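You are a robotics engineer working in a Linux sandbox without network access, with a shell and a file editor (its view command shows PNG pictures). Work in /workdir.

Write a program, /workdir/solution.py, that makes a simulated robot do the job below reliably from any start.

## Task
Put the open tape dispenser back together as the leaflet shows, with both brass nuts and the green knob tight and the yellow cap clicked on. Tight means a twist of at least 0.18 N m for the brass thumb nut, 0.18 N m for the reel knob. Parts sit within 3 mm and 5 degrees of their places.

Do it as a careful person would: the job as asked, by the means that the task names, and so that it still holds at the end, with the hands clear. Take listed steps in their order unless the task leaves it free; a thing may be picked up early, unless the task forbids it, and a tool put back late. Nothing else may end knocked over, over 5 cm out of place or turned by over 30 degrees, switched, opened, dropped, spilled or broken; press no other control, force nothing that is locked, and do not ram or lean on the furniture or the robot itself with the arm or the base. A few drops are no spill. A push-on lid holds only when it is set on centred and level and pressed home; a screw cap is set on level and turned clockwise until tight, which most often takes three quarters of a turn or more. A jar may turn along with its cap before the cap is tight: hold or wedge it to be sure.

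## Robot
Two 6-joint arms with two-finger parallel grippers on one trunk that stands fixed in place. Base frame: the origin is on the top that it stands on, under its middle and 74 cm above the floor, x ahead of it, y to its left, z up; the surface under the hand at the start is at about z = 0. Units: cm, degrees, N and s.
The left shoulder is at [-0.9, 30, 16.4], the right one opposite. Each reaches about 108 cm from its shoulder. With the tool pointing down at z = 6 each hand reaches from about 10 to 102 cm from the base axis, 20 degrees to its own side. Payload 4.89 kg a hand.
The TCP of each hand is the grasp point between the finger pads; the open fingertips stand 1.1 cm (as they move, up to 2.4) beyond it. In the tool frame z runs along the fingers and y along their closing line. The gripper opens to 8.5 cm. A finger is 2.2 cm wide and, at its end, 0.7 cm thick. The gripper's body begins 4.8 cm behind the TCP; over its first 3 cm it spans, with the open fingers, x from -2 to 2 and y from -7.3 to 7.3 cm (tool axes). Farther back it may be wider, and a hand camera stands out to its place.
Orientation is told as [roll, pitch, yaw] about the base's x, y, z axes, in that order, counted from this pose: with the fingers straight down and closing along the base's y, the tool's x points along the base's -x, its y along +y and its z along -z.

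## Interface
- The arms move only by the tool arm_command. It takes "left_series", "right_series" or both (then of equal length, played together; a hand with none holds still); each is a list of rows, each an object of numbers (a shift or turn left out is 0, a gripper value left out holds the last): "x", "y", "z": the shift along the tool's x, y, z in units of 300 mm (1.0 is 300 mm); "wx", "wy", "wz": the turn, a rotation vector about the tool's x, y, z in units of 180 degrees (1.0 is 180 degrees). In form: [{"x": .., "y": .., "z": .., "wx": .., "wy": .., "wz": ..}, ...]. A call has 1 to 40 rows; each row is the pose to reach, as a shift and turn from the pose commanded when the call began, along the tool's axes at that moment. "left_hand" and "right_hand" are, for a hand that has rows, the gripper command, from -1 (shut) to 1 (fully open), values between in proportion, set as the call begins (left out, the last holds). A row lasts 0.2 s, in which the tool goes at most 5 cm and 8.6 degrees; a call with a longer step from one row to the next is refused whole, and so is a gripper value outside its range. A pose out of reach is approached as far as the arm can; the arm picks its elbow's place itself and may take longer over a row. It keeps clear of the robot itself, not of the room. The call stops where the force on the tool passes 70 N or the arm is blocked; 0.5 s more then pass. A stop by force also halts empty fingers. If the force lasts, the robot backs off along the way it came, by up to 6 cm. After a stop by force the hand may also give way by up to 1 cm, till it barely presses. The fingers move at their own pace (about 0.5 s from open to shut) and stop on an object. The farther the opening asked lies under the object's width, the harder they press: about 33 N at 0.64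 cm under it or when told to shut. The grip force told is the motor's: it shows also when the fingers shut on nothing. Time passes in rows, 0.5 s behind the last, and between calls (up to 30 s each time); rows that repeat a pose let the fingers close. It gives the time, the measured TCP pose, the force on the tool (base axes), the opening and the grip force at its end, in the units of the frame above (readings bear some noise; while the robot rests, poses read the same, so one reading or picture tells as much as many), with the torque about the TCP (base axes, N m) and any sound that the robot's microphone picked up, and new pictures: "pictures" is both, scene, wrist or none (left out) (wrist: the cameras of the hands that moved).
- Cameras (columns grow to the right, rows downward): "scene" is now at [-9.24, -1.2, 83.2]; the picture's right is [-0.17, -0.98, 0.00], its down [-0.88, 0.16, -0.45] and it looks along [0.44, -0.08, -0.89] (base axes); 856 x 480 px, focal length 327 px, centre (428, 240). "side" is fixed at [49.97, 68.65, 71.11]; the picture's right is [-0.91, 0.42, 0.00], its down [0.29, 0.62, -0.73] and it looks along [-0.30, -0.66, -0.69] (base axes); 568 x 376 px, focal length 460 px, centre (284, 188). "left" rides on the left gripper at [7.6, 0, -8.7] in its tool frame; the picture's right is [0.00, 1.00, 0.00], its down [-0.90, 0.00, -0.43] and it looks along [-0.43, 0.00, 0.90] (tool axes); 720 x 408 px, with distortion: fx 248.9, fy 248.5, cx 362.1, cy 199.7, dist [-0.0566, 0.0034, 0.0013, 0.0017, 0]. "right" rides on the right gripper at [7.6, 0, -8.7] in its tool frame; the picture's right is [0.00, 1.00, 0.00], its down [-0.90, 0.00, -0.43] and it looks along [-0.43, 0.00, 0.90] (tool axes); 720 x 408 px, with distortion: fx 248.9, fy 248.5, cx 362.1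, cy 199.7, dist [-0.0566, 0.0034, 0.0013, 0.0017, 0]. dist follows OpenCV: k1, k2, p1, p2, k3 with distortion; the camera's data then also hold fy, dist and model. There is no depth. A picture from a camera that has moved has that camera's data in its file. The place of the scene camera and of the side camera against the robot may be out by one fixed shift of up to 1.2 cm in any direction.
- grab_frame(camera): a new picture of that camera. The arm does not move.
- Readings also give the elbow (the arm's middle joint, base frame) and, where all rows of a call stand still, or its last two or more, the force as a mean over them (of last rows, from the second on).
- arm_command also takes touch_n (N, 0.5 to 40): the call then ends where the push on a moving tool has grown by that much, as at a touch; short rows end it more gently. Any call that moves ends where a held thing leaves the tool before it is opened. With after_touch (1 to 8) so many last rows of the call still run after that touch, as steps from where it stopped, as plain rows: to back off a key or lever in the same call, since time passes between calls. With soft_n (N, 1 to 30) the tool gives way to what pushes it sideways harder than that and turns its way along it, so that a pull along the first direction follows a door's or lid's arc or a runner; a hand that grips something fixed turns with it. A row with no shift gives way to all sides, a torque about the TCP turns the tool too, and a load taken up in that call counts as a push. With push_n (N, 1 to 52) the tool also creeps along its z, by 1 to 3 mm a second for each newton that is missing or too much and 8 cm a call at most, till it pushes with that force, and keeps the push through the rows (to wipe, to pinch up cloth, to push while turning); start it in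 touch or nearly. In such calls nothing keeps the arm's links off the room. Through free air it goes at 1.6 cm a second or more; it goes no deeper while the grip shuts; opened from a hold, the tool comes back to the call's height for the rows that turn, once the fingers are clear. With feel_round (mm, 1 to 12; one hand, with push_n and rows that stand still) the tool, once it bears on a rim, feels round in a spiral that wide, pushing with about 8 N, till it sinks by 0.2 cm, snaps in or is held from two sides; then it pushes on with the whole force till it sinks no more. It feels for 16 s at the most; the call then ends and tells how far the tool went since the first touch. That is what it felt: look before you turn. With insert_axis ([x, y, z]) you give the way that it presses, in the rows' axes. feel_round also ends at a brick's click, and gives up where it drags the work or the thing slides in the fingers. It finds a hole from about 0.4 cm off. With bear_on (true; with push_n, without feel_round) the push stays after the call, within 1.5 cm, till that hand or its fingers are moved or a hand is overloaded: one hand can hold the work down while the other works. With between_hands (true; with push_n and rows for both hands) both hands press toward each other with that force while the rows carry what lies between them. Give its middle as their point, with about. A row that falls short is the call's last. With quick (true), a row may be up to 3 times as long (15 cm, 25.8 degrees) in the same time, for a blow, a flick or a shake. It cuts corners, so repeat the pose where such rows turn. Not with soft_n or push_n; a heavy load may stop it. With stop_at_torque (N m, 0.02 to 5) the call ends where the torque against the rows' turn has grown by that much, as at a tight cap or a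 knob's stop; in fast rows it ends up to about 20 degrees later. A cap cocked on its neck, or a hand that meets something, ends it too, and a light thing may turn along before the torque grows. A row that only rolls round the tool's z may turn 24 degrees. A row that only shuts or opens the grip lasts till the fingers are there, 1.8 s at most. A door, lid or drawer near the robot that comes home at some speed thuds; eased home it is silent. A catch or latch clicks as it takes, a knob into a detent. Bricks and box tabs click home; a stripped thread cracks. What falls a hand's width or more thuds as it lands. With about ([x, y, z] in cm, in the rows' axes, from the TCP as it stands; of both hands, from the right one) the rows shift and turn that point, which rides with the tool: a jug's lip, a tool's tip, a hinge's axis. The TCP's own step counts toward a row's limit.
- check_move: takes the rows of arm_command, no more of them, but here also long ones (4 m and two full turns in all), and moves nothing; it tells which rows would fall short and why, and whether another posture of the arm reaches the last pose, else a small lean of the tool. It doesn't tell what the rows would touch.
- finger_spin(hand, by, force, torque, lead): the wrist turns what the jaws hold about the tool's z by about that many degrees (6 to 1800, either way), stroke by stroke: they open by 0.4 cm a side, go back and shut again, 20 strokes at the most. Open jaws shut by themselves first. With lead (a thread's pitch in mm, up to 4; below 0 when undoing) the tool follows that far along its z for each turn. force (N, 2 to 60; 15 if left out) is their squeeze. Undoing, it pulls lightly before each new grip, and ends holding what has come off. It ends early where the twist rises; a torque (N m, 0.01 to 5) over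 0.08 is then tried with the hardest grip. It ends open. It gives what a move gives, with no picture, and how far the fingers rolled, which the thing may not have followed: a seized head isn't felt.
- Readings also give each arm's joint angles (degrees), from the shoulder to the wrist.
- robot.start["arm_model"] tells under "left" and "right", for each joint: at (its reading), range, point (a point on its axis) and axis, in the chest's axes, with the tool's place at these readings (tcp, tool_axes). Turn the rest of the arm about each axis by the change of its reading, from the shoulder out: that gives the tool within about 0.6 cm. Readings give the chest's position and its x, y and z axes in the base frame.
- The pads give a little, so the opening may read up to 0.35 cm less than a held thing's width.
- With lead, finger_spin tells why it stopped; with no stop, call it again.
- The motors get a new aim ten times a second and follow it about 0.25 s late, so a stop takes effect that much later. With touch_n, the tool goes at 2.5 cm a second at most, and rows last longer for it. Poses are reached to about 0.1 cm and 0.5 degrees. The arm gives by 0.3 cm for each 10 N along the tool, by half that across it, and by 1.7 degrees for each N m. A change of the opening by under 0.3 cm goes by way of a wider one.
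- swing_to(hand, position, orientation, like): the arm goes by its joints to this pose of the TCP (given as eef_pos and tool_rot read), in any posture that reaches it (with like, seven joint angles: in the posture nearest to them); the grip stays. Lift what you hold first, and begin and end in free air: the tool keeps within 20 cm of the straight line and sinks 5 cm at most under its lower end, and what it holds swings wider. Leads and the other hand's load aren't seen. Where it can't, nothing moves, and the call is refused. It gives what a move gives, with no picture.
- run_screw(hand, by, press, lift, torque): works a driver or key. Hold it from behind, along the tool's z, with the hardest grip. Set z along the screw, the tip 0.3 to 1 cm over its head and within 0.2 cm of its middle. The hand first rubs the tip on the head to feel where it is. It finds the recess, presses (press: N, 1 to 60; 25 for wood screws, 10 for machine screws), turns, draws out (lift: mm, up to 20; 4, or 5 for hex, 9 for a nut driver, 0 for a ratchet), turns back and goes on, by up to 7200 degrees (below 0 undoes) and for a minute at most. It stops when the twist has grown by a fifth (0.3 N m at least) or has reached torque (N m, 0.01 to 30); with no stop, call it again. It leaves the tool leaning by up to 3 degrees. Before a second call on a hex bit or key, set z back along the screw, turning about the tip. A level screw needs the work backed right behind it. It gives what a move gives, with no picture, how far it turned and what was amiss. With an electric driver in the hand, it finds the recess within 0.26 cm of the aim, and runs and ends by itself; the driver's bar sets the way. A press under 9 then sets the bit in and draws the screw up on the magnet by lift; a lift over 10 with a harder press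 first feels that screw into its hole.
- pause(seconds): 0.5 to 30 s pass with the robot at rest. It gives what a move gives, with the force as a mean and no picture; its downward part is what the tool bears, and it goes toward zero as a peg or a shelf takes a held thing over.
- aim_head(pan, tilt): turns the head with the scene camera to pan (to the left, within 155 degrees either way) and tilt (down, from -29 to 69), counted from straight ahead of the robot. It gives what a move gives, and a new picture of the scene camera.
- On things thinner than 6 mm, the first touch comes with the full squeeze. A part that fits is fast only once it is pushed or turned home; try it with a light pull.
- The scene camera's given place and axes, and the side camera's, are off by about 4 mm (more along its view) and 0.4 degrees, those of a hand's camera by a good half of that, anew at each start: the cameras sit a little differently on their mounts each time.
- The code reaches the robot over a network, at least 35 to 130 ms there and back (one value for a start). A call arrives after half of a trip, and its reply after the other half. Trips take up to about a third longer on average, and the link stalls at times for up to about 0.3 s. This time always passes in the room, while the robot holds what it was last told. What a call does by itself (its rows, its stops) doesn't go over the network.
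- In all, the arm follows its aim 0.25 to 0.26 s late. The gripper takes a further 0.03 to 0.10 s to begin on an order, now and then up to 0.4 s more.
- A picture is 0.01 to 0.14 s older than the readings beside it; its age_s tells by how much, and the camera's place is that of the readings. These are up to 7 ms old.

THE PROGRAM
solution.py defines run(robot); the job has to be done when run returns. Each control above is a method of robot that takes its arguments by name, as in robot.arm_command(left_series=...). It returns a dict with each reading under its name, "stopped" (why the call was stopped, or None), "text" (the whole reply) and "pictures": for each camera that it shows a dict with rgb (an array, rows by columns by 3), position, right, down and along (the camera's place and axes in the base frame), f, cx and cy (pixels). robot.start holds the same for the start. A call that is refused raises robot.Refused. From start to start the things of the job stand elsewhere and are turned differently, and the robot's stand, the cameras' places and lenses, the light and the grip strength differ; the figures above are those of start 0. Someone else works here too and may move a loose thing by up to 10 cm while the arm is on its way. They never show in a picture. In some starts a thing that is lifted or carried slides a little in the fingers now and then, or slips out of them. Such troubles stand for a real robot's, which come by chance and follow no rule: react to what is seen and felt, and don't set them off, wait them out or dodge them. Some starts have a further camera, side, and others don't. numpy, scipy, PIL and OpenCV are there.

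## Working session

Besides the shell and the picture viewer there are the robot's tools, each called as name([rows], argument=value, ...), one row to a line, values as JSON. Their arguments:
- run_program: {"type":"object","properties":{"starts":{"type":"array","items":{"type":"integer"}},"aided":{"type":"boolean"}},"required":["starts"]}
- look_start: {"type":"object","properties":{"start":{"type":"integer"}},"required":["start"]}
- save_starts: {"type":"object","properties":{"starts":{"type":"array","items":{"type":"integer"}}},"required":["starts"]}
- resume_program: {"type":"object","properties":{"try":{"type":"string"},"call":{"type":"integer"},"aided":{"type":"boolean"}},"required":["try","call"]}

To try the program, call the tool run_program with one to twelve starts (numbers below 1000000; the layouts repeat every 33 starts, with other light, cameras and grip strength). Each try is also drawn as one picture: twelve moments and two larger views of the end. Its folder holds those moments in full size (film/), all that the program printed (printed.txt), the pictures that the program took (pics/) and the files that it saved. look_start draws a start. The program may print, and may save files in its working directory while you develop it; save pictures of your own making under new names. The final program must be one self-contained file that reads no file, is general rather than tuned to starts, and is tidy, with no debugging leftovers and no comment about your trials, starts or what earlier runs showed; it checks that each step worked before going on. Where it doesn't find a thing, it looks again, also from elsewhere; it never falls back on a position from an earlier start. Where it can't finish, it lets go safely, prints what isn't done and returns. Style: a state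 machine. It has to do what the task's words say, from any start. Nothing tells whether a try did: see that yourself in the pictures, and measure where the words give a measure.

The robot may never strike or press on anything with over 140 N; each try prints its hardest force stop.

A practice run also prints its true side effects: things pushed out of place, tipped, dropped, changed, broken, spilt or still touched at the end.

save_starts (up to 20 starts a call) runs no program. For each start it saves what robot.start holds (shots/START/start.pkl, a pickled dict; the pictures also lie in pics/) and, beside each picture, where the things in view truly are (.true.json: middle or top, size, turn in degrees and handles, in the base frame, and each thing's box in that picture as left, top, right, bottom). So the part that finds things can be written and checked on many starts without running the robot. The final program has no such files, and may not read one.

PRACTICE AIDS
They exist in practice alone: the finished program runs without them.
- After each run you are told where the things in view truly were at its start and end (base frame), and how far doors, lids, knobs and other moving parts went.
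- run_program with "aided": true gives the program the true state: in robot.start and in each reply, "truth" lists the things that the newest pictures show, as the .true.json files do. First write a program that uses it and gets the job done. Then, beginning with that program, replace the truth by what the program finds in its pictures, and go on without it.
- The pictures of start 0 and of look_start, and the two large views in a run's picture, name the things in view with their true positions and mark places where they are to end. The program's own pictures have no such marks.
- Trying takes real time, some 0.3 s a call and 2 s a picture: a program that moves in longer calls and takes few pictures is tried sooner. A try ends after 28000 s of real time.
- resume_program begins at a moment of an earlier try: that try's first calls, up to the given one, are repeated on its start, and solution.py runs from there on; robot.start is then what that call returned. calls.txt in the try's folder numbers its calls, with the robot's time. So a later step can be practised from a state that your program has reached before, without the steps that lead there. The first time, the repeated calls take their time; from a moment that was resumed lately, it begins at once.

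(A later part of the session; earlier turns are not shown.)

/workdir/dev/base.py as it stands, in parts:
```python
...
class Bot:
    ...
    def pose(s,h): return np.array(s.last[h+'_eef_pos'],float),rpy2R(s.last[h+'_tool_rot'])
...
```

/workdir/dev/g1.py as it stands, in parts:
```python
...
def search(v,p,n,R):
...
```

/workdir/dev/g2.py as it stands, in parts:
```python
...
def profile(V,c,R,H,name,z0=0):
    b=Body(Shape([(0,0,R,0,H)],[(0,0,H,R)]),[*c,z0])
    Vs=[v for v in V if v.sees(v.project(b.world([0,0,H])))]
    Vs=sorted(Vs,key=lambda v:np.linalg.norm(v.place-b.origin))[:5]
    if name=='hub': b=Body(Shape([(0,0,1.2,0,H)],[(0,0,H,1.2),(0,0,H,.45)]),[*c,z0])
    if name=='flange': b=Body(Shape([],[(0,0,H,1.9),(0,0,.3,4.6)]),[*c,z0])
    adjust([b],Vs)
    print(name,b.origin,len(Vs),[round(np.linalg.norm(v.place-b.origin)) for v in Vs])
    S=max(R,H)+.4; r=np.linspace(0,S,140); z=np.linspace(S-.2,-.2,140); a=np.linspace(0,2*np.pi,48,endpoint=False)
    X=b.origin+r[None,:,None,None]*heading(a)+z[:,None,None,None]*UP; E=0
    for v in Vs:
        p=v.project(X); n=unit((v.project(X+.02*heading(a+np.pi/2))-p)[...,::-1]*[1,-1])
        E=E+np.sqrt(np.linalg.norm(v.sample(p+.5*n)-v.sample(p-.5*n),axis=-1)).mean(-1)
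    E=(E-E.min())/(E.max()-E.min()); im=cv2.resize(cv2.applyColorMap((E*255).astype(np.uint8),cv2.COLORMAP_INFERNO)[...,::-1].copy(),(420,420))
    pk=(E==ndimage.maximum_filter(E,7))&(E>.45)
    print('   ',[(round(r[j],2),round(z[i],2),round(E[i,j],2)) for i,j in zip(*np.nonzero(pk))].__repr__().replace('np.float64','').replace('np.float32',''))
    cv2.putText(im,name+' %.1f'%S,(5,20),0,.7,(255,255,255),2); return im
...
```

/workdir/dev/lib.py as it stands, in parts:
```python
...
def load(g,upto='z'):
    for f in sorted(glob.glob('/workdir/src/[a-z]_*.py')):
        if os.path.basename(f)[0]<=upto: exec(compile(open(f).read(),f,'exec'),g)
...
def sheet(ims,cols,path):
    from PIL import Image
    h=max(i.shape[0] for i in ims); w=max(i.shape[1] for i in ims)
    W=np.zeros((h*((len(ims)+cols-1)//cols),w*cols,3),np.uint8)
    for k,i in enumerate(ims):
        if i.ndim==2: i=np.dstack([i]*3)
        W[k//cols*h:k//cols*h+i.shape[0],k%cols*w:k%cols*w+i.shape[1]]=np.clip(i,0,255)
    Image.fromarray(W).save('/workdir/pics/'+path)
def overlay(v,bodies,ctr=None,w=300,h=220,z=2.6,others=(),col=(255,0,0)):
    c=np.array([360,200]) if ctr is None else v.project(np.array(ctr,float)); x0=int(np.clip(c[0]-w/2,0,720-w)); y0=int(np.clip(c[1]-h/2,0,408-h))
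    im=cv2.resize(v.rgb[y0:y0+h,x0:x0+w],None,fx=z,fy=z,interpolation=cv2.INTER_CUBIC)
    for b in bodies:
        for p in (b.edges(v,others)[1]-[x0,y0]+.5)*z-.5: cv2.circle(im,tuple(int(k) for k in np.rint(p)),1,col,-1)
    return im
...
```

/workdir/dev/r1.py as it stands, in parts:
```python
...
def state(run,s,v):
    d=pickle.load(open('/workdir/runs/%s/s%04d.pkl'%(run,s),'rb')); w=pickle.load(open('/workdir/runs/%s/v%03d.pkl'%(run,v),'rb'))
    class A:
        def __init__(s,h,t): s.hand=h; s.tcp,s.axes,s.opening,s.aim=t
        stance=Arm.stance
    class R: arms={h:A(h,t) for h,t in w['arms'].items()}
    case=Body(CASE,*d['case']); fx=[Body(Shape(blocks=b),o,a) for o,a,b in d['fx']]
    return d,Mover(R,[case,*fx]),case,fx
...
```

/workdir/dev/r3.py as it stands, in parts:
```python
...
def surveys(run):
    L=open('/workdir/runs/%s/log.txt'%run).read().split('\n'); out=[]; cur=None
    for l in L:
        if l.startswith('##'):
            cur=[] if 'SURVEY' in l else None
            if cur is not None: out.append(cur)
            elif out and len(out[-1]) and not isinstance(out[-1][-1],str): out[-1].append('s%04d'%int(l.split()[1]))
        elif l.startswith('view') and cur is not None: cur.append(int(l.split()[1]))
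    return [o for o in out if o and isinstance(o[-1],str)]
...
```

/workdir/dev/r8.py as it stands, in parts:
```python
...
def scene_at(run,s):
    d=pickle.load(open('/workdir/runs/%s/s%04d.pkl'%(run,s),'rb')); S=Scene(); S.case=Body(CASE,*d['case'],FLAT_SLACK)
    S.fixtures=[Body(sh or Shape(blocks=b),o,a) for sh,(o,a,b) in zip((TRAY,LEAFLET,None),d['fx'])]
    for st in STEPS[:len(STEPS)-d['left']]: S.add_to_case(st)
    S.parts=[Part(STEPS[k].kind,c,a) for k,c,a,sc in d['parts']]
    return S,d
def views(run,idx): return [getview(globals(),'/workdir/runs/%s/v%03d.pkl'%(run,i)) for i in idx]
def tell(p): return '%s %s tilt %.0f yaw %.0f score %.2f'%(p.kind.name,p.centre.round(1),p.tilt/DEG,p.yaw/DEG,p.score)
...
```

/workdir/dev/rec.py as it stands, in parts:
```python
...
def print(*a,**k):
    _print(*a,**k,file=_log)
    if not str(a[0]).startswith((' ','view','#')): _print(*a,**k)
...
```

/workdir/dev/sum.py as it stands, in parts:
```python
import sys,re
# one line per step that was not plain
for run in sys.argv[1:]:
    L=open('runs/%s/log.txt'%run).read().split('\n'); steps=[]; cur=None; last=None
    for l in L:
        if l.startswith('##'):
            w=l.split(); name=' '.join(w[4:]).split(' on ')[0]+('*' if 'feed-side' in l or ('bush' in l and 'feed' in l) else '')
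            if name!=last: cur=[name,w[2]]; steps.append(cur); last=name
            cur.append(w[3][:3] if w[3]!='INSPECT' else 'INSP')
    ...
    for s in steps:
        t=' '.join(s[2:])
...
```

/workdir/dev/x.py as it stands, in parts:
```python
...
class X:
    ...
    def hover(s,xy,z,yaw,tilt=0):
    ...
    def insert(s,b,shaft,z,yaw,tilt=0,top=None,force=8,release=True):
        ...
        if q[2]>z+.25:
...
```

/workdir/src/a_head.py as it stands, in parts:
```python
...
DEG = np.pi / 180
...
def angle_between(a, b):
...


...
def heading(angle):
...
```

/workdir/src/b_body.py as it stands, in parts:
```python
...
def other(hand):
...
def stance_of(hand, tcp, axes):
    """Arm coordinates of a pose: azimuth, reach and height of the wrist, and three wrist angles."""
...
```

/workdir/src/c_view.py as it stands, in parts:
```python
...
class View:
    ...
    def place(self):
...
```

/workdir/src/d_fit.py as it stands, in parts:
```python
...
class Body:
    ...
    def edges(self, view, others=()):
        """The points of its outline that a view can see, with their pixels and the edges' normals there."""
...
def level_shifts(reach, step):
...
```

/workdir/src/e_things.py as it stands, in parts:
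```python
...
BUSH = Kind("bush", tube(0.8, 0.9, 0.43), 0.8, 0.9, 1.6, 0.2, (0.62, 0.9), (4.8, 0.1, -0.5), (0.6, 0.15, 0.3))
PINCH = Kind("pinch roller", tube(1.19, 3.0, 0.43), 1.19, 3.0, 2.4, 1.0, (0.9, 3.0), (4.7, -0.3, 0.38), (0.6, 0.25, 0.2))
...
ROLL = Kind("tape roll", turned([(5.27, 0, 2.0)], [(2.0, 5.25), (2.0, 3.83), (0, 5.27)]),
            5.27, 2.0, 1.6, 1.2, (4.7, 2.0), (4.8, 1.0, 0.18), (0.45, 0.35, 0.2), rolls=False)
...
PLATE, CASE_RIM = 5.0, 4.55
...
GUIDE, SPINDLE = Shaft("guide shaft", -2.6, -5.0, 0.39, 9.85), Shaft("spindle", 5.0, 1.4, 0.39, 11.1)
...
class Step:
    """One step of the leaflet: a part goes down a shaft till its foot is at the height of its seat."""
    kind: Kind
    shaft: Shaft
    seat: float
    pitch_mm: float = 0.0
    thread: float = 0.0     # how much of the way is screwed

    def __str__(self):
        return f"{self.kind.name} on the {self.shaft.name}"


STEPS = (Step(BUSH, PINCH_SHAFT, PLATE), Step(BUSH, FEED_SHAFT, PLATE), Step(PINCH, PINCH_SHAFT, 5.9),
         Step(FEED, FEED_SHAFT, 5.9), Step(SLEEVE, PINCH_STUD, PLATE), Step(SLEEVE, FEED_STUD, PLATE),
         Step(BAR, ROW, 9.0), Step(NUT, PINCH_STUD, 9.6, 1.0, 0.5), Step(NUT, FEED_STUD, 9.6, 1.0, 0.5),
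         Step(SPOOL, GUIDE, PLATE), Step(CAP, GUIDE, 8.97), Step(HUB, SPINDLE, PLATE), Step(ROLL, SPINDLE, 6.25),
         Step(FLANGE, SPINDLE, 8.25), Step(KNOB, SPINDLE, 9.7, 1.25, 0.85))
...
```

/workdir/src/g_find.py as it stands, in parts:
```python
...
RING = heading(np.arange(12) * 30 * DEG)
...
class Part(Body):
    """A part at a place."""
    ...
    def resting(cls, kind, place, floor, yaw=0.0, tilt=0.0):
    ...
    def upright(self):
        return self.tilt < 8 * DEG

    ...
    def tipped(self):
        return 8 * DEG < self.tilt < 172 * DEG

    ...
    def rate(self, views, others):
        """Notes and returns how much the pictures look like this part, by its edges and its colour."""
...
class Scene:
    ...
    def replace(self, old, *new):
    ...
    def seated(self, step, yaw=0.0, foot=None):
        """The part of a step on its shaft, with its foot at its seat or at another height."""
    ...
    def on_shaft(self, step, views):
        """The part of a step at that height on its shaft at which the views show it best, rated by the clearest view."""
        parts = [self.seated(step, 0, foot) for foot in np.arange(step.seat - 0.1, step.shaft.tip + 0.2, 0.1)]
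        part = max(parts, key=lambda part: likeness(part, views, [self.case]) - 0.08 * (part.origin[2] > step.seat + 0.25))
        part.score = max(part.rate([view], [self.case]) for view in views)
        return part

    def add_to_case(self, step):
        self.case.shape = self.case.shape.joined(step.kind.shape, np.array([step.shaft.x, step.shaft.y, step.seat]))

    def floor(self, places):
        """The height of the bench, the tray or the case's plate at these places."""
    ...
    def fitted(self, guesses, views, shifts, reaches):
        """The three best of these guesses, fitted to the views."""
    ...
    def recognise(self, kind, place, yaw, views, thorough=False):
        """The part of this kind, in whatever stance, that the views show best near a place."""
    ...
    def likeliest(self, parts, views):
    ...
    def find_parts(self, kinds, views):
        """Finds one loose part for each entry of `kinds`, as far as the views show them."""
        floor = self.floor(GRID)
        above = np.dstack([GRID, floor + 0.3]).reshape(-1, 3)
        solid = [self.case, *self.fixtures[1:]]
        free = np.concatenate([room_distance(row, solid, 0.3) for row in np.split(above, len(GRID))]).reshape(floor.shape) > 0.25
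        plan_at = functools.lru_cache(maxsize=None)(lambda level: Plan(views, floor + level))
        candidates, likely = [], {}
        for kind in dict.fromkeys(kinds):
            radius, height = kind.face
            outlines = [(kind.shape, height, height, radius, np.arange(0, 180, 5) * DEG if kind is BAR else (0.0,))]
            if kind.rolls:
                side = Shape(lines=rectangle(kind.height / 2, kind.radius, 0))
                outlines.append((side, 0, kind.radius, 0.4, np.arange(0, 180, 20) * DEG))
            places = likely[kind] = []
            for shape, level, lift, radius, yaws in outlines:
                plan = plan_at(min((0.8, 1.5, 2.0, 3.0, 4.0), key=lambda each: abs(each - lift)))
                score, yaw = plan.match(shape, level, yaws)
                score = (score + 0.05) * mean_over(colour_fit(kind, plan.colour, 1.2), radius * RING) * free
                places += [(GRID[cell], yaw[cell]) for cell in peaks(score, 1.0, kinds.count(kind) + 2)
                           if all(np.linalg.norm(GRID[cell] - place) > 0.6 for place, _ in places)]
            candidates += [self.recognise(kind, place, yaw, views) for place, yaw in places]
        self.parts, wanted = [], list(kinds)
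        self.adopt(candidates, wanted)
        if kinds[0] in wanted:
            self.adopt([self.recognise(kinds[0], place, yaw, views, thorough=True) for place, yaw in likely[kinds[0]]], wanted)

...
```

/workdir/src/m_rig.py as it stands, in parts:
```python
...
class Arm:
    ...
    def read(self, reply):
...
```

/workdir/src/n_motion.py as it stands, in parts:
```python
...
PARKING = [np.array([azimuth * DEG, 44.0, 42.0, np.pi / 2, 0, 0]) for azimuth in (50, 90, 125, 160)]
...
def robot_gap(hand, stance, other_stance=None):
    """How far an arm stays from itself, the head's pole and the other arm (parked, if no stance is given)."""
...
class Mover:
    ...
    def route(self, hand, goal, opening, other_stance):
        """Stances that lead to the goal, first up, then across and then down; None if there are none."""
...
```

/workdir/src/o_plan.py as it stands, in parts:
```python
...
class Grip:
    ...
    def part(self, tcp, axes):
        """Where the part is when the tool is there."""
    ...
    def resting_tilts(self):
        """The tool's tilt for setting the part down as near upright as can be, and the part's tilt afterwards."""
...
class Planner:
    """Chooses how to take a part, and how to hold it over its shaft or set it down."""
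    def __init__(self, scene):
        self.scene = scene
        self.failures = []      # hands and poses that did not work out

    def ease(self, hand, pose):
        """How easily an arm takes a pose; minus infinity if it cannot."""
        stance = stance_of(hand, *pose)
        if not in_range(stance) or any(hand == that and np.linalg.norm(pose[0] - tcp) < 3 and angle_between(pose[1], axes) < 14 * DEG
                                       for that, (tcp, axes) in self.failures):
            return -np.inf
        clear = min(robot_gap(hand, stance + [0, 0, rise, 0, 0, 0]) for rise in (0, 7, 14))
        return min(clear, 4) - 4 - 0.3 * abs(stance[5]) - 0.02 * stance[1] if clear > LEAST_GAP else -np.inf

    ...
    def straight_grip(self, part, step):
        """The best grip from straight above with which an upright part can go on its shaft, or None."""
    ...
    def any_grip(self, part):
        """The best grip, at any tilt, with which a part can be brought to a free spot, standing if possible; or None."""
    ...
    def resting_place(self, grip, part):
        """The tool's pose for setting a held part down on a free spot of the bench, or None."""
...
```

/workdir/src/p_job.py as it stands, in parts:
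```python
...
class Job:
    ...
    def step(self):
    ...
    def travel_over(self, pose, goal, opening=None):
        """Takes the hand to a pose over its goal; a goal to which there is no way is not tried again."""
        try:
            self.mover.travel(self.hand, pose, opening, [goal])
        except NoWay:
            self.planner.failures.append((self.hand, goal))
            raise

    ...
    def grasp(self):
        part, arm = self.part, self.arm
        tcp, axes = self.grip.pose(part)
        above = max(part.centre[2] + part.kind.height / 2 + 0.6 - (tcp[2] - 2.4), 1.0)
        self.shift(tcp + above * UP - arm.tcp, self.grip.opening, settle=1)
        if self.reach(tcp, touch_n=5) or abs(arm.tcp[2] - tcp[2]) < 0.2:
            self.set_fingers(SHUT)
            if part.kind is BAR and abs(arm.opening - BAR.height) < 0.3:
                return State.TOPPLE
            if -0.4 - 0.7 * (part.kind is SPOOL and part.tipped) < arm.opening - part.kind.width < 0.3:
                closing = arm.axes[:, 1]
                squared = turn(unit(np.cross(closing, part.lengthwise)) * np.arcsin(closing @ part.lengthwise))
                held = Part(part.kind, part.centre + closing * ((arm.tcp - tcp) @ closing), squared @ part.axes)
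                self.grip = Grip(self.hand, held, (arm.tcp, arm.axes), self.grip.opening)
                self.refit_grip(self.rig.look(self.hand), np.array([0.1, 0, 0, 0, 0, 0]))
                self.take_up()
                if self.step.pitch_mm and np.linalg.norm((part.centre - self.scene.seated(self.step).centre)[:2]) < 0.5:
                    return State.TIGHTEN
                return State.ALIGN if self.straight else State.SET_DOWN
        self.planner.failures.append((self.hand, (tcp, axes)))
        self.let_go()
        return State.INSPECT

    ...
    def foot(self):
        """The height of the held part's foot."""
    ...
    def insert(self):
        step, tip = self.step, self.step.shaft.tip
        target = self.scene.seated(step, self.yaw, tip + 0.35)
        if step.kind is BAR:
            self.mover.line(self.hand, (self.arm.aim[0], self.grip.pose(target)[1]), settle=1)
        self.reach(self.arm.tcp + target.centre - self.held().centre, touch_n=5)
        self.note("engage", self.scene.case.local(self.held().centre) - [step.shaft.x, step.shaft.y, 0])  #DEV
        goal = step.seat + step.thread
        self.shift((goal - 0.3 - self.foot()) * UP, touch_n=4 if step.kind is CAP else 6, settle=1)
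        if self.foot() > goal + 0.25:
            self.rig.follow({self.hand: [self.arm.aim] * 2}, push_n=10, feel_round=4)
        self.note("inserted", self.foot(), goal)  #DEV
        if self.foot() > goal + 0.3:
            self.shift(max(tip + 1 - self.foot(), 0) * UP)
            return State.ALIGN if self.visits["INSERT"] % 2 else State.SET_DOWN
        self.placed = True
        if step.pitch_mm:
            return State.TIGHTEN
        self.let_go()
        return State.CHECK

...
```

```bash
cd /workdir && cat > dev/c1.py <<'E'
import sys; sys.path.insert(0,'/workdir/dev')
from r8 import *
import lib
ims=[]
run='031_start90'; S,d=scene_at(run,331); st=STEPS[12]; p=S.seated(st)
for v in views(run,[93,96,97]): ims.append(lib.overlay(v,[S.case],p.centre,260,220,2.0))
run='031_start82'; S,d=scene_at(run,287); p=S.seated(st)
for v in views(run,[78,79,81]): ims.append(lib.overlay(v,[],p.centre,260,220,2.0))
lib.sheet(ims,3,'a.png')
E
mkdir -p pics; python dev/c1.py; f=runs/031_start90/log.txt; n=$(grep -n "CHECK reel hub" $f | head -1 | cut -d: -f1); sed -n "$((n)),$((n+4))p" $f | cut -c1-200
```

```text
## 322 946 CHECK reel hub on the spindle
view 93 right true [35.2, -2.9, 7.3] tilt 0 off(tool) [-17.83  10.24  -4.84]
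# case [-0.06 -0.04  0.  ] 0.48 0.68
# check 1 4.9 5.0 0.5
## 323 946 CHOOSE tape roll on the spindle
```

View /workdir/pics/a.png

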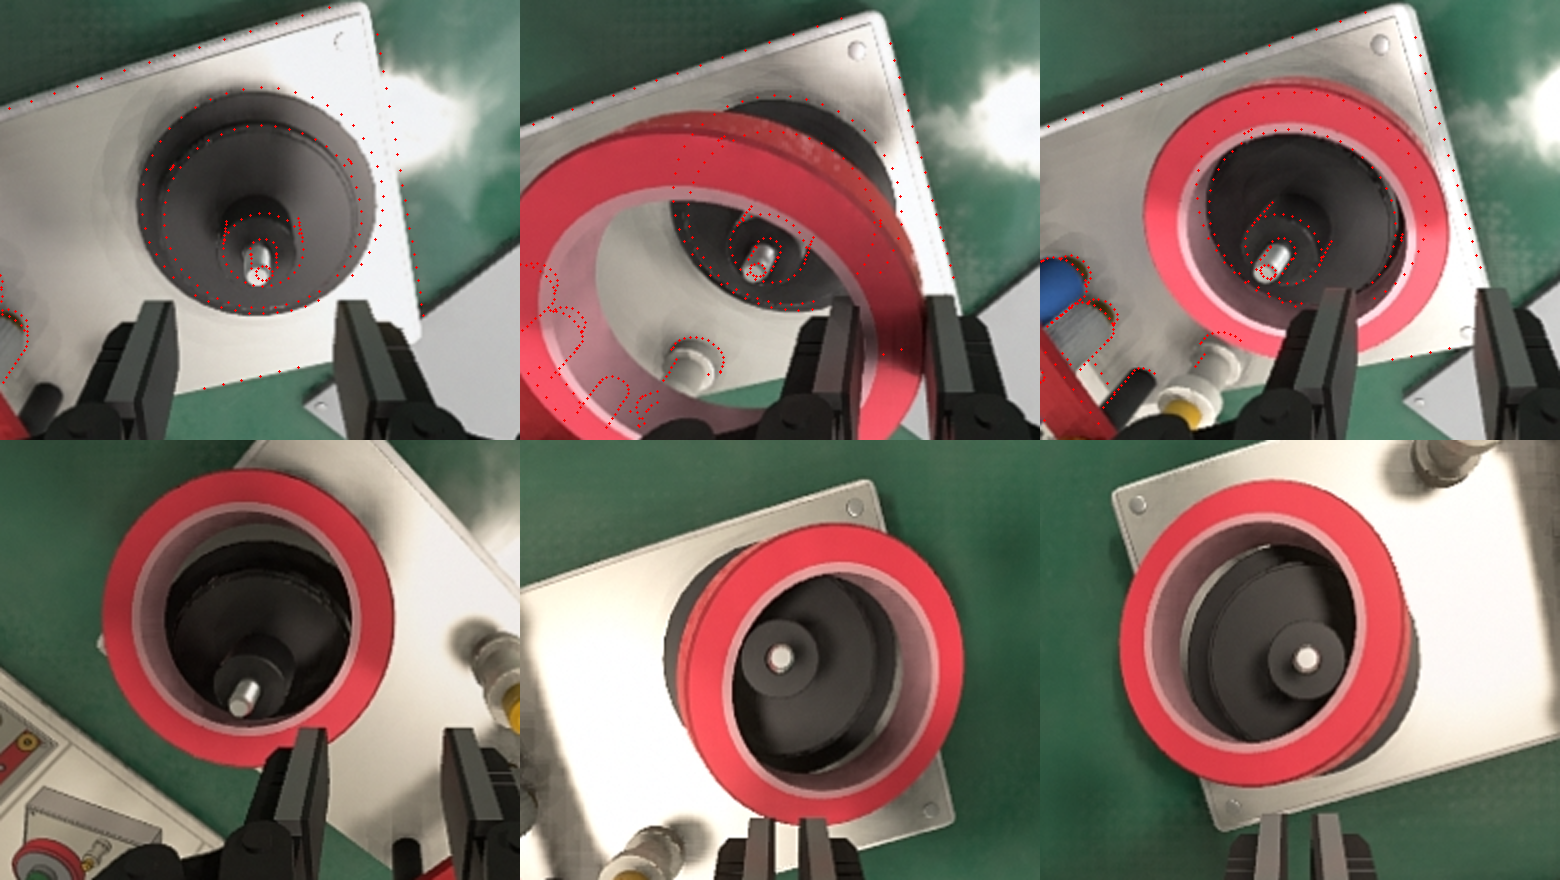

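```bash
cd /workdir && for r in 81 88; do f=runs/031_start$r/log.txt; n=$(grep -n "CHECK tape roll" $f | head -1 | cut -d: -f1); tail -n +$n $f | grep -v "^  " | awk '/reel flange/{exit} {print}' | awk '/SURVEY/{s=1} /CHOOSE/{s=0} !(s&&/^view/)' | cut -c1-130 | head -32; echo ======; done; cat > dev/c4.py <<'E'
import re,glob,numpy as np
for r in sorted(glob.glob('/workdir/runs/03[01]_*')+glob.glob('/workdir/runs/027_*')):
    t=open(r+'/log.txt').read()
    m=re.search(r'INSERT tape roll.*?\n(.*?)# inserted',t,re.S)
    if not m: continue
    L=m.group(1).split('\n'); k=[i for i,l in enumerate(L) if l.startswith('# engage')][0]
    P=lambda l:(np.array(re.search(r'-> \[(.*?)\]',l).group(1).split(),float),np.array(re.search(r'-> \[.*?\] \[(.*?)\]',l).group(1).split(','),float))
    def centre(l):
        p,a=P(l); y=np.radians(a[2]); return p[:2]-4.55*np.array([-np.sin(y),np.cos(y)]),y
    (a,y),(b,_)=centre(L[k-1]),centre(L[-2]); d=b-a
    print(r[-11:],len(L)-k-2,np.round([d@[-np.cos(y),-np.sin(y)],d@[-np.sin(y),np.cos(y)]],2),end=' | ')
E
python dev/c4.py
```

```text
## 297 884 CHECK tape roll on the spindle
view 74 right true [38.8, -12.6, 7.3] tilt 0 off(tool) [-12.34  19.81  -6.26]
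# case [-0.01 -0.    0.  ] 0.06 0.71
# check 1 6.15 6.25 0.71
======
## 367 1052 CHECK tape roll on the spindle
view 102 right true [39.9, -0.7, 7.3] tilt 0 off(tool) [-9.27 25.49 -7.15]
# case [ 0.01 -0.01  0.  ] 0.03 0.71
# check 1 6.15 6.25 0.81
======
027_start17 2 [0.13 0.09] | 027_start18 1 [ 0.03 -0.06] | 027_start19 2 [0.02 0.11] | 027_start21 1 [-0.07  0.16] | 027_start30 1 [-0.09 -0.  ] | 030_start34 1 [-0.1  -0.09] | 030_start45 2 [-0.05  0.28] | 030_start53 2 [-0.13  0.08] | 030_start58 1 [-0.02  0.02] | 030_start61 1 [-0.05  0.03] | 030_start62 1 [-0.04  0.13] | 030_start92 2 [-0.03 -0.2 ] | 031_start70 2 [-0.19  0.12] | 031_start74 2 [0.09 0.09] | 031_start79 1 [ 0.07 -0.02] | 031_start80 2 [-0.17  0.1 ] | 031_start81 2 [-0.07  0.04] | 031_start88 2 [-0.14  0.13] | 031_start89 2 [-0.19  0.11] | 031_start90 2 [-0.13  0.24] | 031_start93 2 [-0.08  0.16] | 031_start97 1 [ 0.04 -0.03] | 031_start98 2 [0.08 0.2 ] | 
```

```bash
cd /workdir && f=runs/031_start97/log.txt; n=$(grep -n "No way" $f | head -1 | cut -d: -f1); sed -n "$((n-12)),$((n+4))p" $f | cut -c1-200; echo ...; n=$(grep -n "No way" $f | tail -1 | cut -d: -f1); sed -n "$((n-2)),$((n+10))p" $f | cut -c1-200; python dev/sum.py $(ls runs | grep "^03[01]") | cut -c1-200 | grep -v "^031_start82\|tape roll 8[0-9][0-9] .*SUR CHO CHE SUR" | head -70
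```

```text
  188.0 l n2 {'touch_n': 5} -> [23.56  1.35 12.65] [0.1, 0.1, 2.0] F[0.6 0.3 0.9] T[0.01 0.05 0.  ] w1.56 g26 
# engage [ 0.03 -0.04 10.4 ]
  191.0 l n3 {'touch_n': 6} -> [23.53  1.35  7.55] [0.1, 0.1, 2.0] F[0.  0.7 0.3] T[0.   0.01 0.  ] w1.50 g26 ["stopped in row 3 (left hand): the force on the tool changed by as much as was asked; the
# inserted 4.85 5.0
  192.6 l n4 {'left_hand': -0.29} -> [23.53  1.35  7.55] [0.1, 0.1, 2.0] F[-0.3  0.6  0.5] T[-0.01 -0.01  0.03] w3.02 g0 
  193.9 l n4 {} -> [23.5   1.41 15.95] [0.1, 0.1, 2.0] F[0.5 0.4 0.2] T[-0.03  0.03  0.03] w3.02 g0 
## 80 194 CHECK bush on the feed shaft
view 27 left true [26.1, 1.5, 5.5] tilt 0 off(tool) [ 20.78 -25.88  -5.06]
# case [-0.01 -0.02  0.  ] 0.08 0.61
# check 1 5.0 5.0 0.62
## 81 194 CHOOSE pinch roller on the pinch shaft
## 81 194 APPROACH pinch roller on the pinch shaft
No way in approach: no free way
## 81 194 CHOOSE pinch roller on the pinch shaft
## 81 194 APPROACH pinch roller on the pinch shaft
No way in approach: no free way
## 81 194 CHOOSE pinch roller on the pinch shaft
...
## 81 194 CHOOSE pinch roller on the pinch shaft
## 81 194 APPROACH pinch roller on the pinch shaft
No way in approach: no free way
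## 81 194 CHOOSE pinch roller on the pinch shaft
## 81 194 APPROACH pinch roller on the pinch shaft
  228.3 l n19 {'left_hand': 0.27} -> [ 1.11 20.57  7.97] [-0.1, 12.0, -102.9] F[0.9 0.3 0.6] T[ 0.02 -0.01  0.  ] w5.38 g0 
view 28 left true [-3.0, 12.9, 1.5] tilt 0 off(tool) [-8.47 -2.46 -1.8 ]
# approach False [ 1.01 20.29  1.5 ] [-0.32 -0.5   0.  ] -0.36
## 83 228 INSPECT pinch roller on the pinch shaft
  231.9 l n13 {'left_hand': -0.86} -> [-4.16 16.32  9.56] [0.0, 25.0, -140.0] F[-0.1 -0.3 -0.1] T[ 0.03 -0.02  0.03] w0.62 g0 
view 29 left true [-3.0, 12.9, 1.5] tilt 0 off(tool) [-7.6   3.26 -3.54]
  237.1 l n21 {'left_hand': -0.86} -> [ 2.53 20.14 12.25] [-0.1, -10.0, -30.0] F[ 0.4 -0.2  0.7] T[-0.03 -0.02  0.04] w0.62 g0 
view 30 left true [-3.0, 12.9, 1.5] tilt 0 off(tool) [-0.19 -9.    0.05]
030_start34 1238s DONE
     bush 0 SUR CHO APP GRA SET ..
     bush* 188 CHO INSP ..
     feed roller 271 CHO APP GRA SET ..
     cap 821 CHO APP GRA INSP SUR CHO INSP ..
030_start39 279s NOT DONE
     bush* 142 CHO APP INSP APP GRA SET ..
     feed roller 279 .. SUR CHO INSP SUR CHO INSP SUR CHO INSP SUR CHO INSP SUR CHO INSP SUR CHO INSP SUR CHO INSP APP <No room to grip the feed roller.> SUR CHO INSP SUR CHO INSP SUR CHO INSP <Giving
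030_start45 1090s DONE
     reel flange 853 CHO APP GRA SET ..
030_start53 1068s DONE
     guide spool 698 CHO APP GRA SET ..
030_start58 1082s DONE
     thumb nut* 521 CHO APP GRA SET ..
     reel flange 852 CHO APP GRA SET ..
030_start61 1247s DONE
     thumb nut 338 CHO APP GRA ALI <The thumb nut left the fingers.> SUR CHO INSP APP GRA SET INSP ..
     cap 916 .. PRE CHE
     reel knob 1036 CHO APP GRA SET ..
030_start62 1173s DONE
     bush 0 SUR CHO APP GRA SET ..
     pinch roller 198 CHO APP GRA SET ..
     sleeve* 338 CHO APP GRA SET ..
030_start92 1208s DONE
     bush* 170 CHO INSP APP GRA SET ..
     sleeve* 355 CHO APP GRA ALI INS ALI INS CHE
     reel flange 926 CHO APP GRA INSP APP GRA SET ..
031_start70 1201s DONE
     cap 816 .. PRE CHE
     reel hub 861 CHO APP INSP ..
     reel flange 962 CHO APP GRA SET ..
031_start74 1103s DONE
     thumb nut* 476 CHO APP GRA INSP ..
     cap 750 CHO APP GRA SET ..
031_start79 1049s DONE
     cap 721 .. PRE CHE
     reel flange 827 CHO APP GRA SET ..
031_start80 1315s DONE
     bush* 142 CHO SUR CHO SUR CHO SUR CHO INSP APP GRA SET ..
     pinch roller 431 CHO APP GRA SET ..
031_start81 1118s DONE
     reel hub 772 CHO APP INSP ..
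     reel flange 884 CHO APP GRA SET ..
     bush* 148 CHO APP INSP ..
     sleeve* 302 CHO APP INSP ..
     tape roll 866 CHO APP GRA ALI <The tape roll left the fingers.> CHE SUR CHO INSP SUR CHO INSP SUR CHO INSP SUR CHO INSP SUR CHO INSP SUR CHO INSP SUR CHO INSP SUR CHO INSP SUR CHO INSP SUR CHO IN
031_start88 1274s DONE
     bridge bar 297 CHO APP GRA ALI <The bridge bar left the fingers.> SUR CHO INSP APP GRA ALI <The bridge bar left the fingers.> SUR CHO INSP ..
     reel hub 978 CHO APP GRA ALI INS ALI INS CHE
031_start89 1281s DONE
     tape roll 802 CHO APP INSP SUR CHO APP GRA ALI <The tape roll left the fingers.> CHE SUR CHO INSP ..
     reel flange 1026 CHO APP GRA SET ..
     reel knob 1068 CHO INSP ..
031_start90 969s NOT DONE
     pinch roller 178 CHO APP INSP SUR ..
     sleeve* 380 CHO APP GRA SET ..
     thumb nut* 636 CHO APP INSP ..
     cap 879 CHO APP GRA SET ..
     reel flange 969 CHO APP GRA INSP APP GRA ALI INS ALI INS SET INSP APP GRA ALI INS ALI INS SET INSP APP GRA ALI INS ALI INS SET INSP APP GRA ALI INS ALI INS SET INSP APP GRA ALI INS ALI INS SET IN
031_start93 1211s DONE
     bush 0 SUR CHO APP INSP SUR ..
     bush* 237 CHO APP INSP ..
     reel hub 922 CHO APP GRA ALI INS ALI INS CHE
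031_start97 1228s DONE
     bush* 148 CHO APP GRA SET ..
     pinch roller 194 CHO APP <No way in approach: no free way> CHO APP <No way in approach: no free way> CHO APP <No way in approach: no free way> CHO APP <No way in approach: no free way> CHO APP <N
     sleeve* 388 CHO APP GRA SET ..
     reel hub 902 CHO APP INSP ..
     reel knob 1009 CHO APP GRA SET ..
031_start98 1115s DONE
```

```bash
cd /workdir && python - <<'E'
p='src/g_find.py'; s=open(p).read()
s=s.replace('''        part.score = max(part.rate([view], [self.case]) for view in views)
        return part
''','''        part.score = max(part.rate([view], [self.case]) for view in views)
        if step.kind is ROLL and part.score < 0.65:
            aslant = [Part.resting(ROLL, part.centre + off * heading(yaw), floor, yaw, tilt * DEG) for yaw in np.arange(12) * 30 * DEG
                      for off, floor, tilt in ((0.4, step.seat, 7), (1.8, PLATE, 21))]
            return self.likeliest([part, *self.fitted(aslant, views, level_shifts(0.6, 0.15), (5, 4, 2.5, 1.5, 1.5))], views)
        return part
''')
s=s.replace('''return self.tilt < 8 * DEG''','''return self.tilt < 4 * DEG''').replace('8 * DEG < self.tilt < 172 * DEG','4 * DEG <= self.tilt < 172 * DEG')
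s=s.replace("radius * RING) * free\n","radius * RING) * (free | (kind is ROLL))\n")
open(p,'w').write(s)
p='src/e_things.py'; s=open(p).read()
s=s.replace('''    thread: float = 0.0     # how much of the way is screwed
''','''    thread: float = 0.0     # how much of the way is screwed
    taper: float = 0.0      # how much of the way it finds by itself
''').replace("Step(ROLL, SPINDLE, 6.25)","Step(ROLL, SPINDLE, 6.25, taper=0.85)")
open(p,'w').write(s)
p='src/p_job.py'; s=open(p).read()
s=s.replace('''        if self.foot() > goal + 0.25:
''','''        if self.foot() > goal + step.taper + 0.25:
''').replace('''        if self.foot() > goal + 0.3:
''','''        if self.foot() > goal + step.taper + 0.3:
''')
open(p,'w').write(s)
E
cat > dev/c5.py <<'E'
import sys; sys.path.insert(0,'/workdir/dev')
from r8 import *
for run,s,sets in (('031_start90',336,[[97]]),('031_start82',287,[[78],range(78,83)]),('031_start81',297,[[74]])):
    S,d=scene_at(run,s); S.parts=[p for p in S.parts if p.kind is not ROLL]
    for idx in sets:
        t=time.time(); q=S.on_shaft(STEPS[12],views(run,idx)); print(run,tell(q),q.origin[2].round(2),round(time.time()-t,1))
    P=Planner(S); g=P.straight_grip(q,STEPS[12]) or P.any_grip(q); print(g and (g.hand,g.pose(q)[0],g.pose(q)[1][:,2],g.opening,np.array(g.resting_tilts())/DEG, P.resting_place(g,q)[0]))
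run='031_start82'
for sv in surveys(run)[1:3]:
    S,d=scene_at(run,int(sv[-1][1:])); S.find_parts([s.kind for s in STEPS[-d['left']:]],views(run,sv[:-1])); print([tell(p) for p in S.parts])
E
python dev/c5.py | sed 's/np.float64//g;s/array//g'; grep -h -A1 "INSERT tape" -r runs/031_start89/log.txt | head -3; awk '/^##/{on=($4=="INSERT" && $5=="tape")} on&&/engage/{e=$NF; z=pz} on&&/touch_n.: 6/{match($0,/-> \[[^]]*\]/); n=split(substr($0,RSTART+4,RLENGTH-5),a," "); printf "%.2f ", e-1-(z-a[n])} {if(match($0,/-> \[[^]]*\]/)){n=split(substr($0,RSTART+4,RLENGTH-5),a," "); pz=a[n]}}' runs/03[01]_*/log.txt; cat dev/r1.py | head -30
```

```text
031_start90 tape roll [34.8 -2.7  7.8] tilt 7 yaw 120 score 0.89 6.81 0.2
('left', ([38.626, -0.172, 10.148]), ([ 0., -0., -1.]), (3.0), ([-6.889,  0.   ]), ([ 22.081, -11.969,   3.328]))
031_start82 tape roll [34.8 -1.3  7.7] tilt 20 yaw -120 score 0.89 6.78 0.2
031_start82 tape roll [34.8 -1.4  7.7] tilt 22 yaw -121 score 0.92 6.74 0.7
('right', ([30.973,  1.163, 10.018]), ([-0.,  0., -1.]), (3.0000000000000004), ([-21.757,   0.   ]), ([ 32.156, -13.811,   3.327]))
031_start81 tape roll [ 38.8 -12.7   7.1] tilt 0 yaw -96 score 0.72 6.15 0.1
('right', ([36.95 , -8.55 ,  9.795]), ([ 0.,  0., -1.]), (3.0), ([-0.,  0.]), ([ 38.   , -27.45 ,   3.645]))
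['reel flange [ 14.4 -16.6   0.8] tilt 0 yaw -0 score 0.76', 'reel knob [ 52.6 -20.4   0.8] tilt 0 yaw -0 score 0.72', 'tape roll [34.7 -1.2  6. ] tilt 0 yaw -0 score 0.55']
['reel flange [ 14.3 -16.6   0.8] tilt 0 yaw -0 score 0.76', 'reel knob [ 52.6 -20.3   0.8] tilt 0 yaw -0 score 0.71', 'tape roll [34.7 -1.3  6. ] tilt 0 yaw -0 score 0.55']
## 347 1011 INSERT tape roll on the spindle
  1012.7 r n2 {'touch_n': 5} -> [ 33.81 -15.01  15.05] [-0.2, -0.1, 28.8] F[ 0.3 -0.2 -0.1] T[ 0.04  0.05 -0.05] w1.66 g36 
6.14 6.96 7.10 6.43 6.14 6.17 6.92 7.01 7.12 6.25 7.18 7.07 7.30 7.43 7.06 7.18 6.15 6.90 import sys; sys.path.insert(0,'/workdir/dev')
from lib import *
load(globals())
def state(run,s,v):
    d=pickle.load(open('/workdir/runs/%s/s%04d.pkl'%(run,s),'rb')); w=pickle.load(open('/workdir/runs/%s/v%03d.pkl'%(run,v),'rb'))
    class A:
        def __init__(s,h,t): s.hand=h; s.tcp,s.axes,s.opening,s.aim=t
        stance=Arm.stance
    class R: arms={h:A(h,t) for h,t in w['arms'].items()}
    case=Body(CASE,*d['case']); fx=[Body(Shape(blocks=b),o,a) for o,a,b in d['fx']]
    return d,Mover(R,[case,*fx]),case,fx
if __name__=='__main__':
    d,M,case,fx=state('029_start26',325,87)
    for f in fx: print(f.origin,np.degrees(np.arctan2(f.axes[1,0],f.axes[0,0])),len(f.shape.blocks))
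    for h,a in M.rig.arms.items():
        print(h,a.tcp,a.stance,robot_gap(h,a.stance),[ (z,round(M.air_gap(h,a.stance+[0,0,z,0,0,0],4),1), in_range(a.stance+[0,0,z,0,0,0])) for z in (0,1.4,6,12,19)])
    L=M.rig.arms['left']; Rr=M.rig.arms['right']
    print('gap',robot_gap('left',L.stance,Rr.stance))
    for p in PARKING: print(bool(M.route('left',p,L.opening,Rr.stance)),M.air_gap('left',p,4),robot_gap('left',p,Rr.stance))
```

```bash
cd /workdir && cat > dev/c6.py <<'E'
import sys; sys.path.insert(0,'/workdir/dev')
from r8 import *
exec(open('/workdir/dev/r1.py').read().split("if __name__")[0].replace('load(globals())',''))
run='031_start97'; S,d=scene_at(run,81); _,M,case,fx=state(run,81,27); P=Planner(S)
part=[p for p in S.parts if p.kind is PINCH][0]; print(tell(part)); A=M.rig.arms
print({h:a.stance for h,a in A.items()})
for i in range(7):
    g=P.straight_grip(part,STEPS[2]) or P.any_grip(part); hv=g.hover(part); h=g.hand
    goals=[stance_of(h,*e) for e in (hv,g.pose(part))]; idle=A[other(h)]
    print(h,goals[0],[round(min(robot_gap(h,q,pl) for q in goals),1) for pl in [idle.stance]+PARKING],[round(robot_gap(h,goals[0]+[0,0,z,0,0,0]),1) for z in (0,4,8,12,16)],
      [bool(M.route(h,goals[0],5.4,pl)) for pl in [idle.stance]+PARKING],[bool(M.route(idle.hand,pl,idle.opening,A[h].stance)) for pl in PARKING])
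    P.failures.append((h,g.pose(part)))
E
python dev/c6.py | sed 's/np.float64//g;s/array//g'; cat src/b_body.py
```

```text
pinch roller [ 1.3 20.8  1.5] tilt 0 yaw -0 score 0.00
{'left': ([-0.857, 42.265, 23.7  ,  1.573, -0.   ,  0.892]), 'right': ([ 0.873, 44.   , 42.   ,  1.571, -0.   , -0.   ])}
right [-1.431 61.531 15.7    1.571  0.     0.088] [(-0.8), (6.2), (6.2), (6.2), (6.2)] [(6.6), (7.1), (7.7), (8.2), (8.8)] [False, False, False, False, False] [True, True, True, True]
right [-1.431 61.531 15.7    1.571  0.    -0.174] [(-0.8), (6.2), (6.2), (6.2), (6.2)] [(6.6), (7.1), (7.7), (8.2), (8.8)] [False, False, False, False, False] [True, True, True, True]
right [-1.431 61.531 15.7    1.571  0.     0.35 ] [(-0.8), (6.2), (6.2), (6.2), (6.2)] [(6.6), (7.1), (7.7), (8.2), (8.8)] [False, False, False, False, False] [True, True, True, True]
right [-1.431 61.531 15.7    1.571  0.    -0.435] [(-0.8), (6.2), (6.2), (6.2), (6.2)] [(6.6), (7.1), (7.7), (8.2), (8.8)] [False, False, False, False, False] [True, True, True, True]
right [-1.431 61.531 15.7    1.571  0.     0.612] [(-0.8), (6.2), (6.2), (6.2), (6.2)] [(6.6), (7.1), (7.7), (8.2), (8.8)] [False, False, False, False, False] [True, True, True, True]
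right [-1.431 61.531 15.7    1.571  0.    -0.697] [(-0.8), (6.2), (6.2), (6.2), (6.2)] [(6.6), (7.1), (7.7), (8.2), (8.8)] [False, False, False, False, False] [True, True, True, True]
right [-1.431 61.531 15.7    1.571  0.     0.874] [(-0.8), (6.2), (6.2), (6.2), (6.2)] [(6.6), (7.1), (7.7), (8.2), (8.8)] [False, False, False, False, False] [True, True, True, True]
# ---------------------------------------------------------------- the robot's shape

HANDS = ("left", "right")
MIRROR = {"left": np.array([1.0, 1, 1]), "right": np.array([1.0, -1, 1])}
POINTING_DOWN = np.diag([-1.0, 1, -1])
SHOULDER = np.array([6.0, 42.0, 16.4])
UPPER_ARM, FOREARM, WRIST_OFFSET, WRIST_LINK, WRIST_TO_TCP = 42.5, 39.2, 13.35, 10.0, 24.2
FULL_OPENING = 8.5
CAMERA_PLACE = np.array([7.6, 0.0, -8.7])


def other(hand):
    return HANDS[1 - HANDS.index(hand)]


def tool_axes(yaw, tilt=0.0):
    """Tool axes; a positive tilt leans the fingers away from the camera's side."""
    return turn(yaw * UP) @ turn([0, -tilt, 0]) @ POINTING_DOWN


def fingertip(opening):
    """How far the fingertips stand beyond the TCP."""
    return np.sqrt(5.75 ** 2 - (opening / 2 - 0.57) ** 2) - 3.3


def stance_of(hand, tcp, axes):
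    """Arm coordinates of a pose: azimuth, reach and height of the wrist, and three wrist angles."""
    x, z = axes[:, 0] * MIRROR[hand], axes[:, 2] * MIRROR[hand]
    wrist = tcp * MIRROR[hand] - WRIST_TO_TCP * z - SHOULDER
    reach = np.sqrt(max(wrist[0] ** 2 + wrist[1] ** 2 - WRIST_OFFSET ** 2, 1.0))
    azimuth = np.arctan2(wrist[1], wrist[0]) + np.arctan2(WRIST_OFFSET, reach)
    ahead, aside = heading(azimuth), heading(azimuth + np.pi / 2)
    pitch = np.pi / 2 - np.arctan2(z @ ahead, -z[2])
    link = np.sin(pitch) * ahead + np.cos(pitch) * UP
    roll = np.arctan2(np.cross(z, link) @ x, -link @ x)
    return np.array([azimuth, reach, wrist[2], pitch, np.arcsin(np.clip(z @ aside, -1, 1)), roll])


def pose_of(hand, stance):
    azimuth, reach, height, pitch, lean, roll = stance
    ahead, aside = heading(azimuth), heading(azimuth + np.pi / 2)
    link = np.sin(pitch) * ahead + np.cos(pitch) * UP
    z = np.cos(lean) * (np.cos(pitch) * ahead - np.sin(pitch) * UP) + np.sin(lean) * aside
    x = np.sin(roll) * np.cross(z, link) - np.cos(roll) * link
    tcp = SHOULDER + reach * ahead - WRIST_OFFSET * aside + height * UP + WRIST_TO_TCP * z
    x, z = x * MIRROR[hand], z * MIRROR[hand]
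    return tcp * MIRROR[hand], np.stack([x, np.cross(z, x), z], 1)


def arm_bend(stance):
    """Shoulder and elbow angles of a stance."""
    _, reach, height, pitch = stance[:4]
    out, up = reach - WRIST_LINK * np.sin(pitch), height - WRIST_LINK * np.cos(pitch)
    cosine = (out ** 2 + up ** 2 - UPPER_ARM ** 2 - FOREARM ** 2) / (2 * UPPER_ARM * FOREARM)
    elbow = np.arccos(np.clip(cosine, -1, 1))
    return np.arctan2(out, up) - np.arctan2(FOREARM * np.sin(elbow), UPPER_ARM + FOREARM * np.cos(elbow)), elbow


def in_range(stance):
    shoulder, elbow = arm_bend(stance)
    return (22 * DEG < elbow < 155 * DEG and shoulder > -85 * DEG and abs(stance[0]) < 165 * DEG
            and abs(stance[4]) < 62 * DEG and abs(stance[5]) < 168 * DEG)


def rod(a, b, radius, count):
    """A row of balls (x, y, z, radius) from a to b."""
    a, b = np.array([[*a, radius], [*b, radius]])
    return a + (b - a) * (np.arange(count) / (count - 1))[:, None]


HAND_BALLS = np.array([[0, 0, 0.8, 1.7], [0, 1.8, -2, 2.2], [0, -1.8, -2, 2.2], [0, 3.8, -5.5, 2.8],
                       [0, -3.8, -5.5, 2.8], [0, 0, -9, 4.6], [0, 0, -14, 4.2], [0, 0, -19, 4.0],
                       [8.0, 0, -9.8, 3.0], [-4.2, 0, -8.8, 2.4]])
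HEAD_POLE = np.vstack([[[0, 0, 1.5, 3.4], [0, 0, 4.6, 3.4]], rod([-9, 0, 9], [-1, 0, 9], 2.5, 4),
                       rod([-2, 0, 10], [-19, 0, 85], 1.6, 26)])


def arm_balls(hand, stance):
    """Balls that cover an arm, in three groups: foot and upper arm, forearm, wrist and hand."""
    azimuth, reach, height, pitch = stance[:4]
    ahead, aside = heading(azimuth), heading(azimuth + np.pi / 2)
    shoulder = arm_bend(stance)[0]
    elbow = SHOULDER + UPPER_ARM * (np.sin(shoulder) * ahead + np.cos(shoulder) * UP)
    wrist = SHOULDER + reach * ahead + height * UP
    knuckle = wrist - WRIST_LINK * (np.sin(pitch) * ahead + np.cos(pitch) * UP)
    upper = np.vstack([[[*SHOULDER[:2], 0, 7.8]], rod(SHOULDER - 11 * UP, SHOULDER + 2 * UP, 6.4, 4),
                       rod(SHOULDER - 5 * aside, SHOULDER - 15.5 * aside, 6.6, 4),
                       rod(SHOULDER - 13.8 * aside, elbow - 13.8 * aside, 5.4, 10),
                       rod(elbow - 15.5 * aside, elbow - 2 * aside, 6.6, 4)])
    fore = np.vstack([rod(elbow - 0.7 * aside, knuckle - 0.7 * aside, 4.4, 10),
                      rod(knuckle + 2 * aside, knuckle - 9 * aside, 4.4, 4)])
    lower = rod(knuckle - WRIST_OFFSET * aside, wrist - WRIST_OFFSET * aside, 4.6, 3)
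    for group in (upper, fore, lower):
        group[:, :3] *= MIRROR[hand]
    tcp, axes = pose_of(hand, stance)
    gripper = np.column_stack([tcp + HAND_BALLS[:, :3] @ axes.T, HAND_BALLS[:, 3]])
    return upper, fore, np.vstack([lower, gripper])


def gap(a, b):
    """The least distance between two sets of balls."""
    return (cdist(a[:, :3], b[:, :3]) - a[:, 3:] - b[:, 3]).min()


def gripper_boxes(opening):
    """Boxes (low corner, high corner) in tool axes that cover the fingers, then the rest of the hand."""
    inner, tip = opening / 2, fingertip(opening)
    finger = [([-1.1, inner, tip - 3.8], [1.1, inner + 0.75, tip]),
              ([-1.1, inner, tip - 3.8], [1.1, inner + 1.1, tip - 1.7]),
              ([-1.3, inner, tip - 4.5], [1.3, inner + 1.9, tip - 3.3]),
              ([-1.3, inner, tip - 6.0], [1.3, inner + 3.1, tip - 4.0]),
              ([-2.0, inner, tip - 6.0], [2.0, inner + 1.4, tip - 3.9]),
              ([-2.0, min(inner, 2.0), -9.3], [2.0, max(6.3, inner + 3.1), tip - 6.0])]
    boxes = finger + [([lo[0], -hi[1], lo[2]], [hi[0], -lo[1], hi[2]]) for lo, hi in finger]
    boxes += [([-3.8, -3.8, -20], [3.8, 3.8, -6.3]), ([-5.8, -2.2, -11], [-3.8, 2.2, -6.8]),
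              ([3.8, -2.2, -12.5], [10.2, 2.2, -7.6])]
    return np.array(boxes, float)
```

```bash
cd /workdir && python - <<'E'
p='src/o_plan.py'; s=open(p).read()
s=s.replace('''        self.failures = []      # hands and poses that did not work out
''','''        self.failures = []      # hands and poses that did not work out, each with the angle within which others won't
''')
s=s.replace('''angle_between(pose[1], axes) < 14 * DEG
                                       for that, (tcp, axes) in self.failures):''','''angle_between(pose[1], axes) < angle
                                       for that, (tcp, axes), angle in self.failures):''')
open(p,'w').write(s)
p='src/p_job.py'; s=open(p).read()
s=s.replace("self.planner.failures.append((self.hand, goal))","self.planner.failures.append((self.hand, goal, 40 * DEG))")
s=s.replace("self.planner.failures.append((self.hand, (tcp, axes)))","self.planner.failures.append((self.hand, (tcp, axes), 14 * DEG))")
open(p,'w').write(s)
E
grep -n "failures" src/*.py | cut -c1-120; grep -m3 "^# inspect\|survey case" runs/031_start80/log.txt; grep -m1 "^# inspect" runs/031_start80/log.txt
cat > dev/c1.py <<'E'
import sys,re; sys.path.insert(0,'/workdir/dev')
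from r8 import *
import lib
run='031_start80'; S,d=scene_at(run,int(surveys(run)[0][-1][1:]))
c=np.array(re.search(r'# inspect \d \[(.*?)\]',open('/workdir/runs/%s/log.txt'%run).read()).group(1).split(),float); p=Part(BUSH,c); ims=[]
for v in views(run,range(18)):
    n=len(p.edges(v,[S.case])[0])
    if n: print(v.place.round(0),n,round(p.rate([v],[S.case]),2)); ims.append(lib.overlay(v,[],c,80,60,3))
lib.sheet(ims,6,'a.png'); print([tell(q) for q in S.parts if q.kind is BUSH], tell(S.recognise(BUSH,c[:2],0,views(run,range(10)))))
E
python dev/c1.py
```

```text
src/o_plan.py:93:        self.failures = []      # hands and poses that did not work out, each with the angle within whi
src/o_plan.py:99:                                       for that, (tcp, axes), angle in self.failures):
src/p_job.py:105:            self.planner.failures.append((self.hand, goal, 40 * DEG))
src/p_job.py:229:            self.planner.failures.clear()
src/p_job.py:268:        self.planner.failures.append((self.hand, (tcp, axes), 14 * DEG))
src/p_job.py:287:            self.planner.failures.clear()
src/p_job.py:392:        self.planner.failures.clear()
# survey case [23.72  0.23  0.  ] 0.48
# survey case [23.74  0.38  0.  ] 0.48
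# survey case [23.73  0.32  0.  ] 0.48
# inspect 4 [23.81 40.46  0.8 ] 90.0 0.55
[31. 20. 43.] 43 0.53
[42. 24. 43.] 43 0.51
[38. 53. 37.] 43 0.54
[23.  0. 26.] 43 -0.32
[24.  0. 26.] 2 -0.49
[23.  0. 26.] 21 0.24
[24.  0. 26.] 43 0.35
['bush [38.6 38.6  1.2] tilt 0 yaw -0 score 0.00'] bush [23.8 40.4  0.8] tilt 90 yaw 89 score 0.48
```

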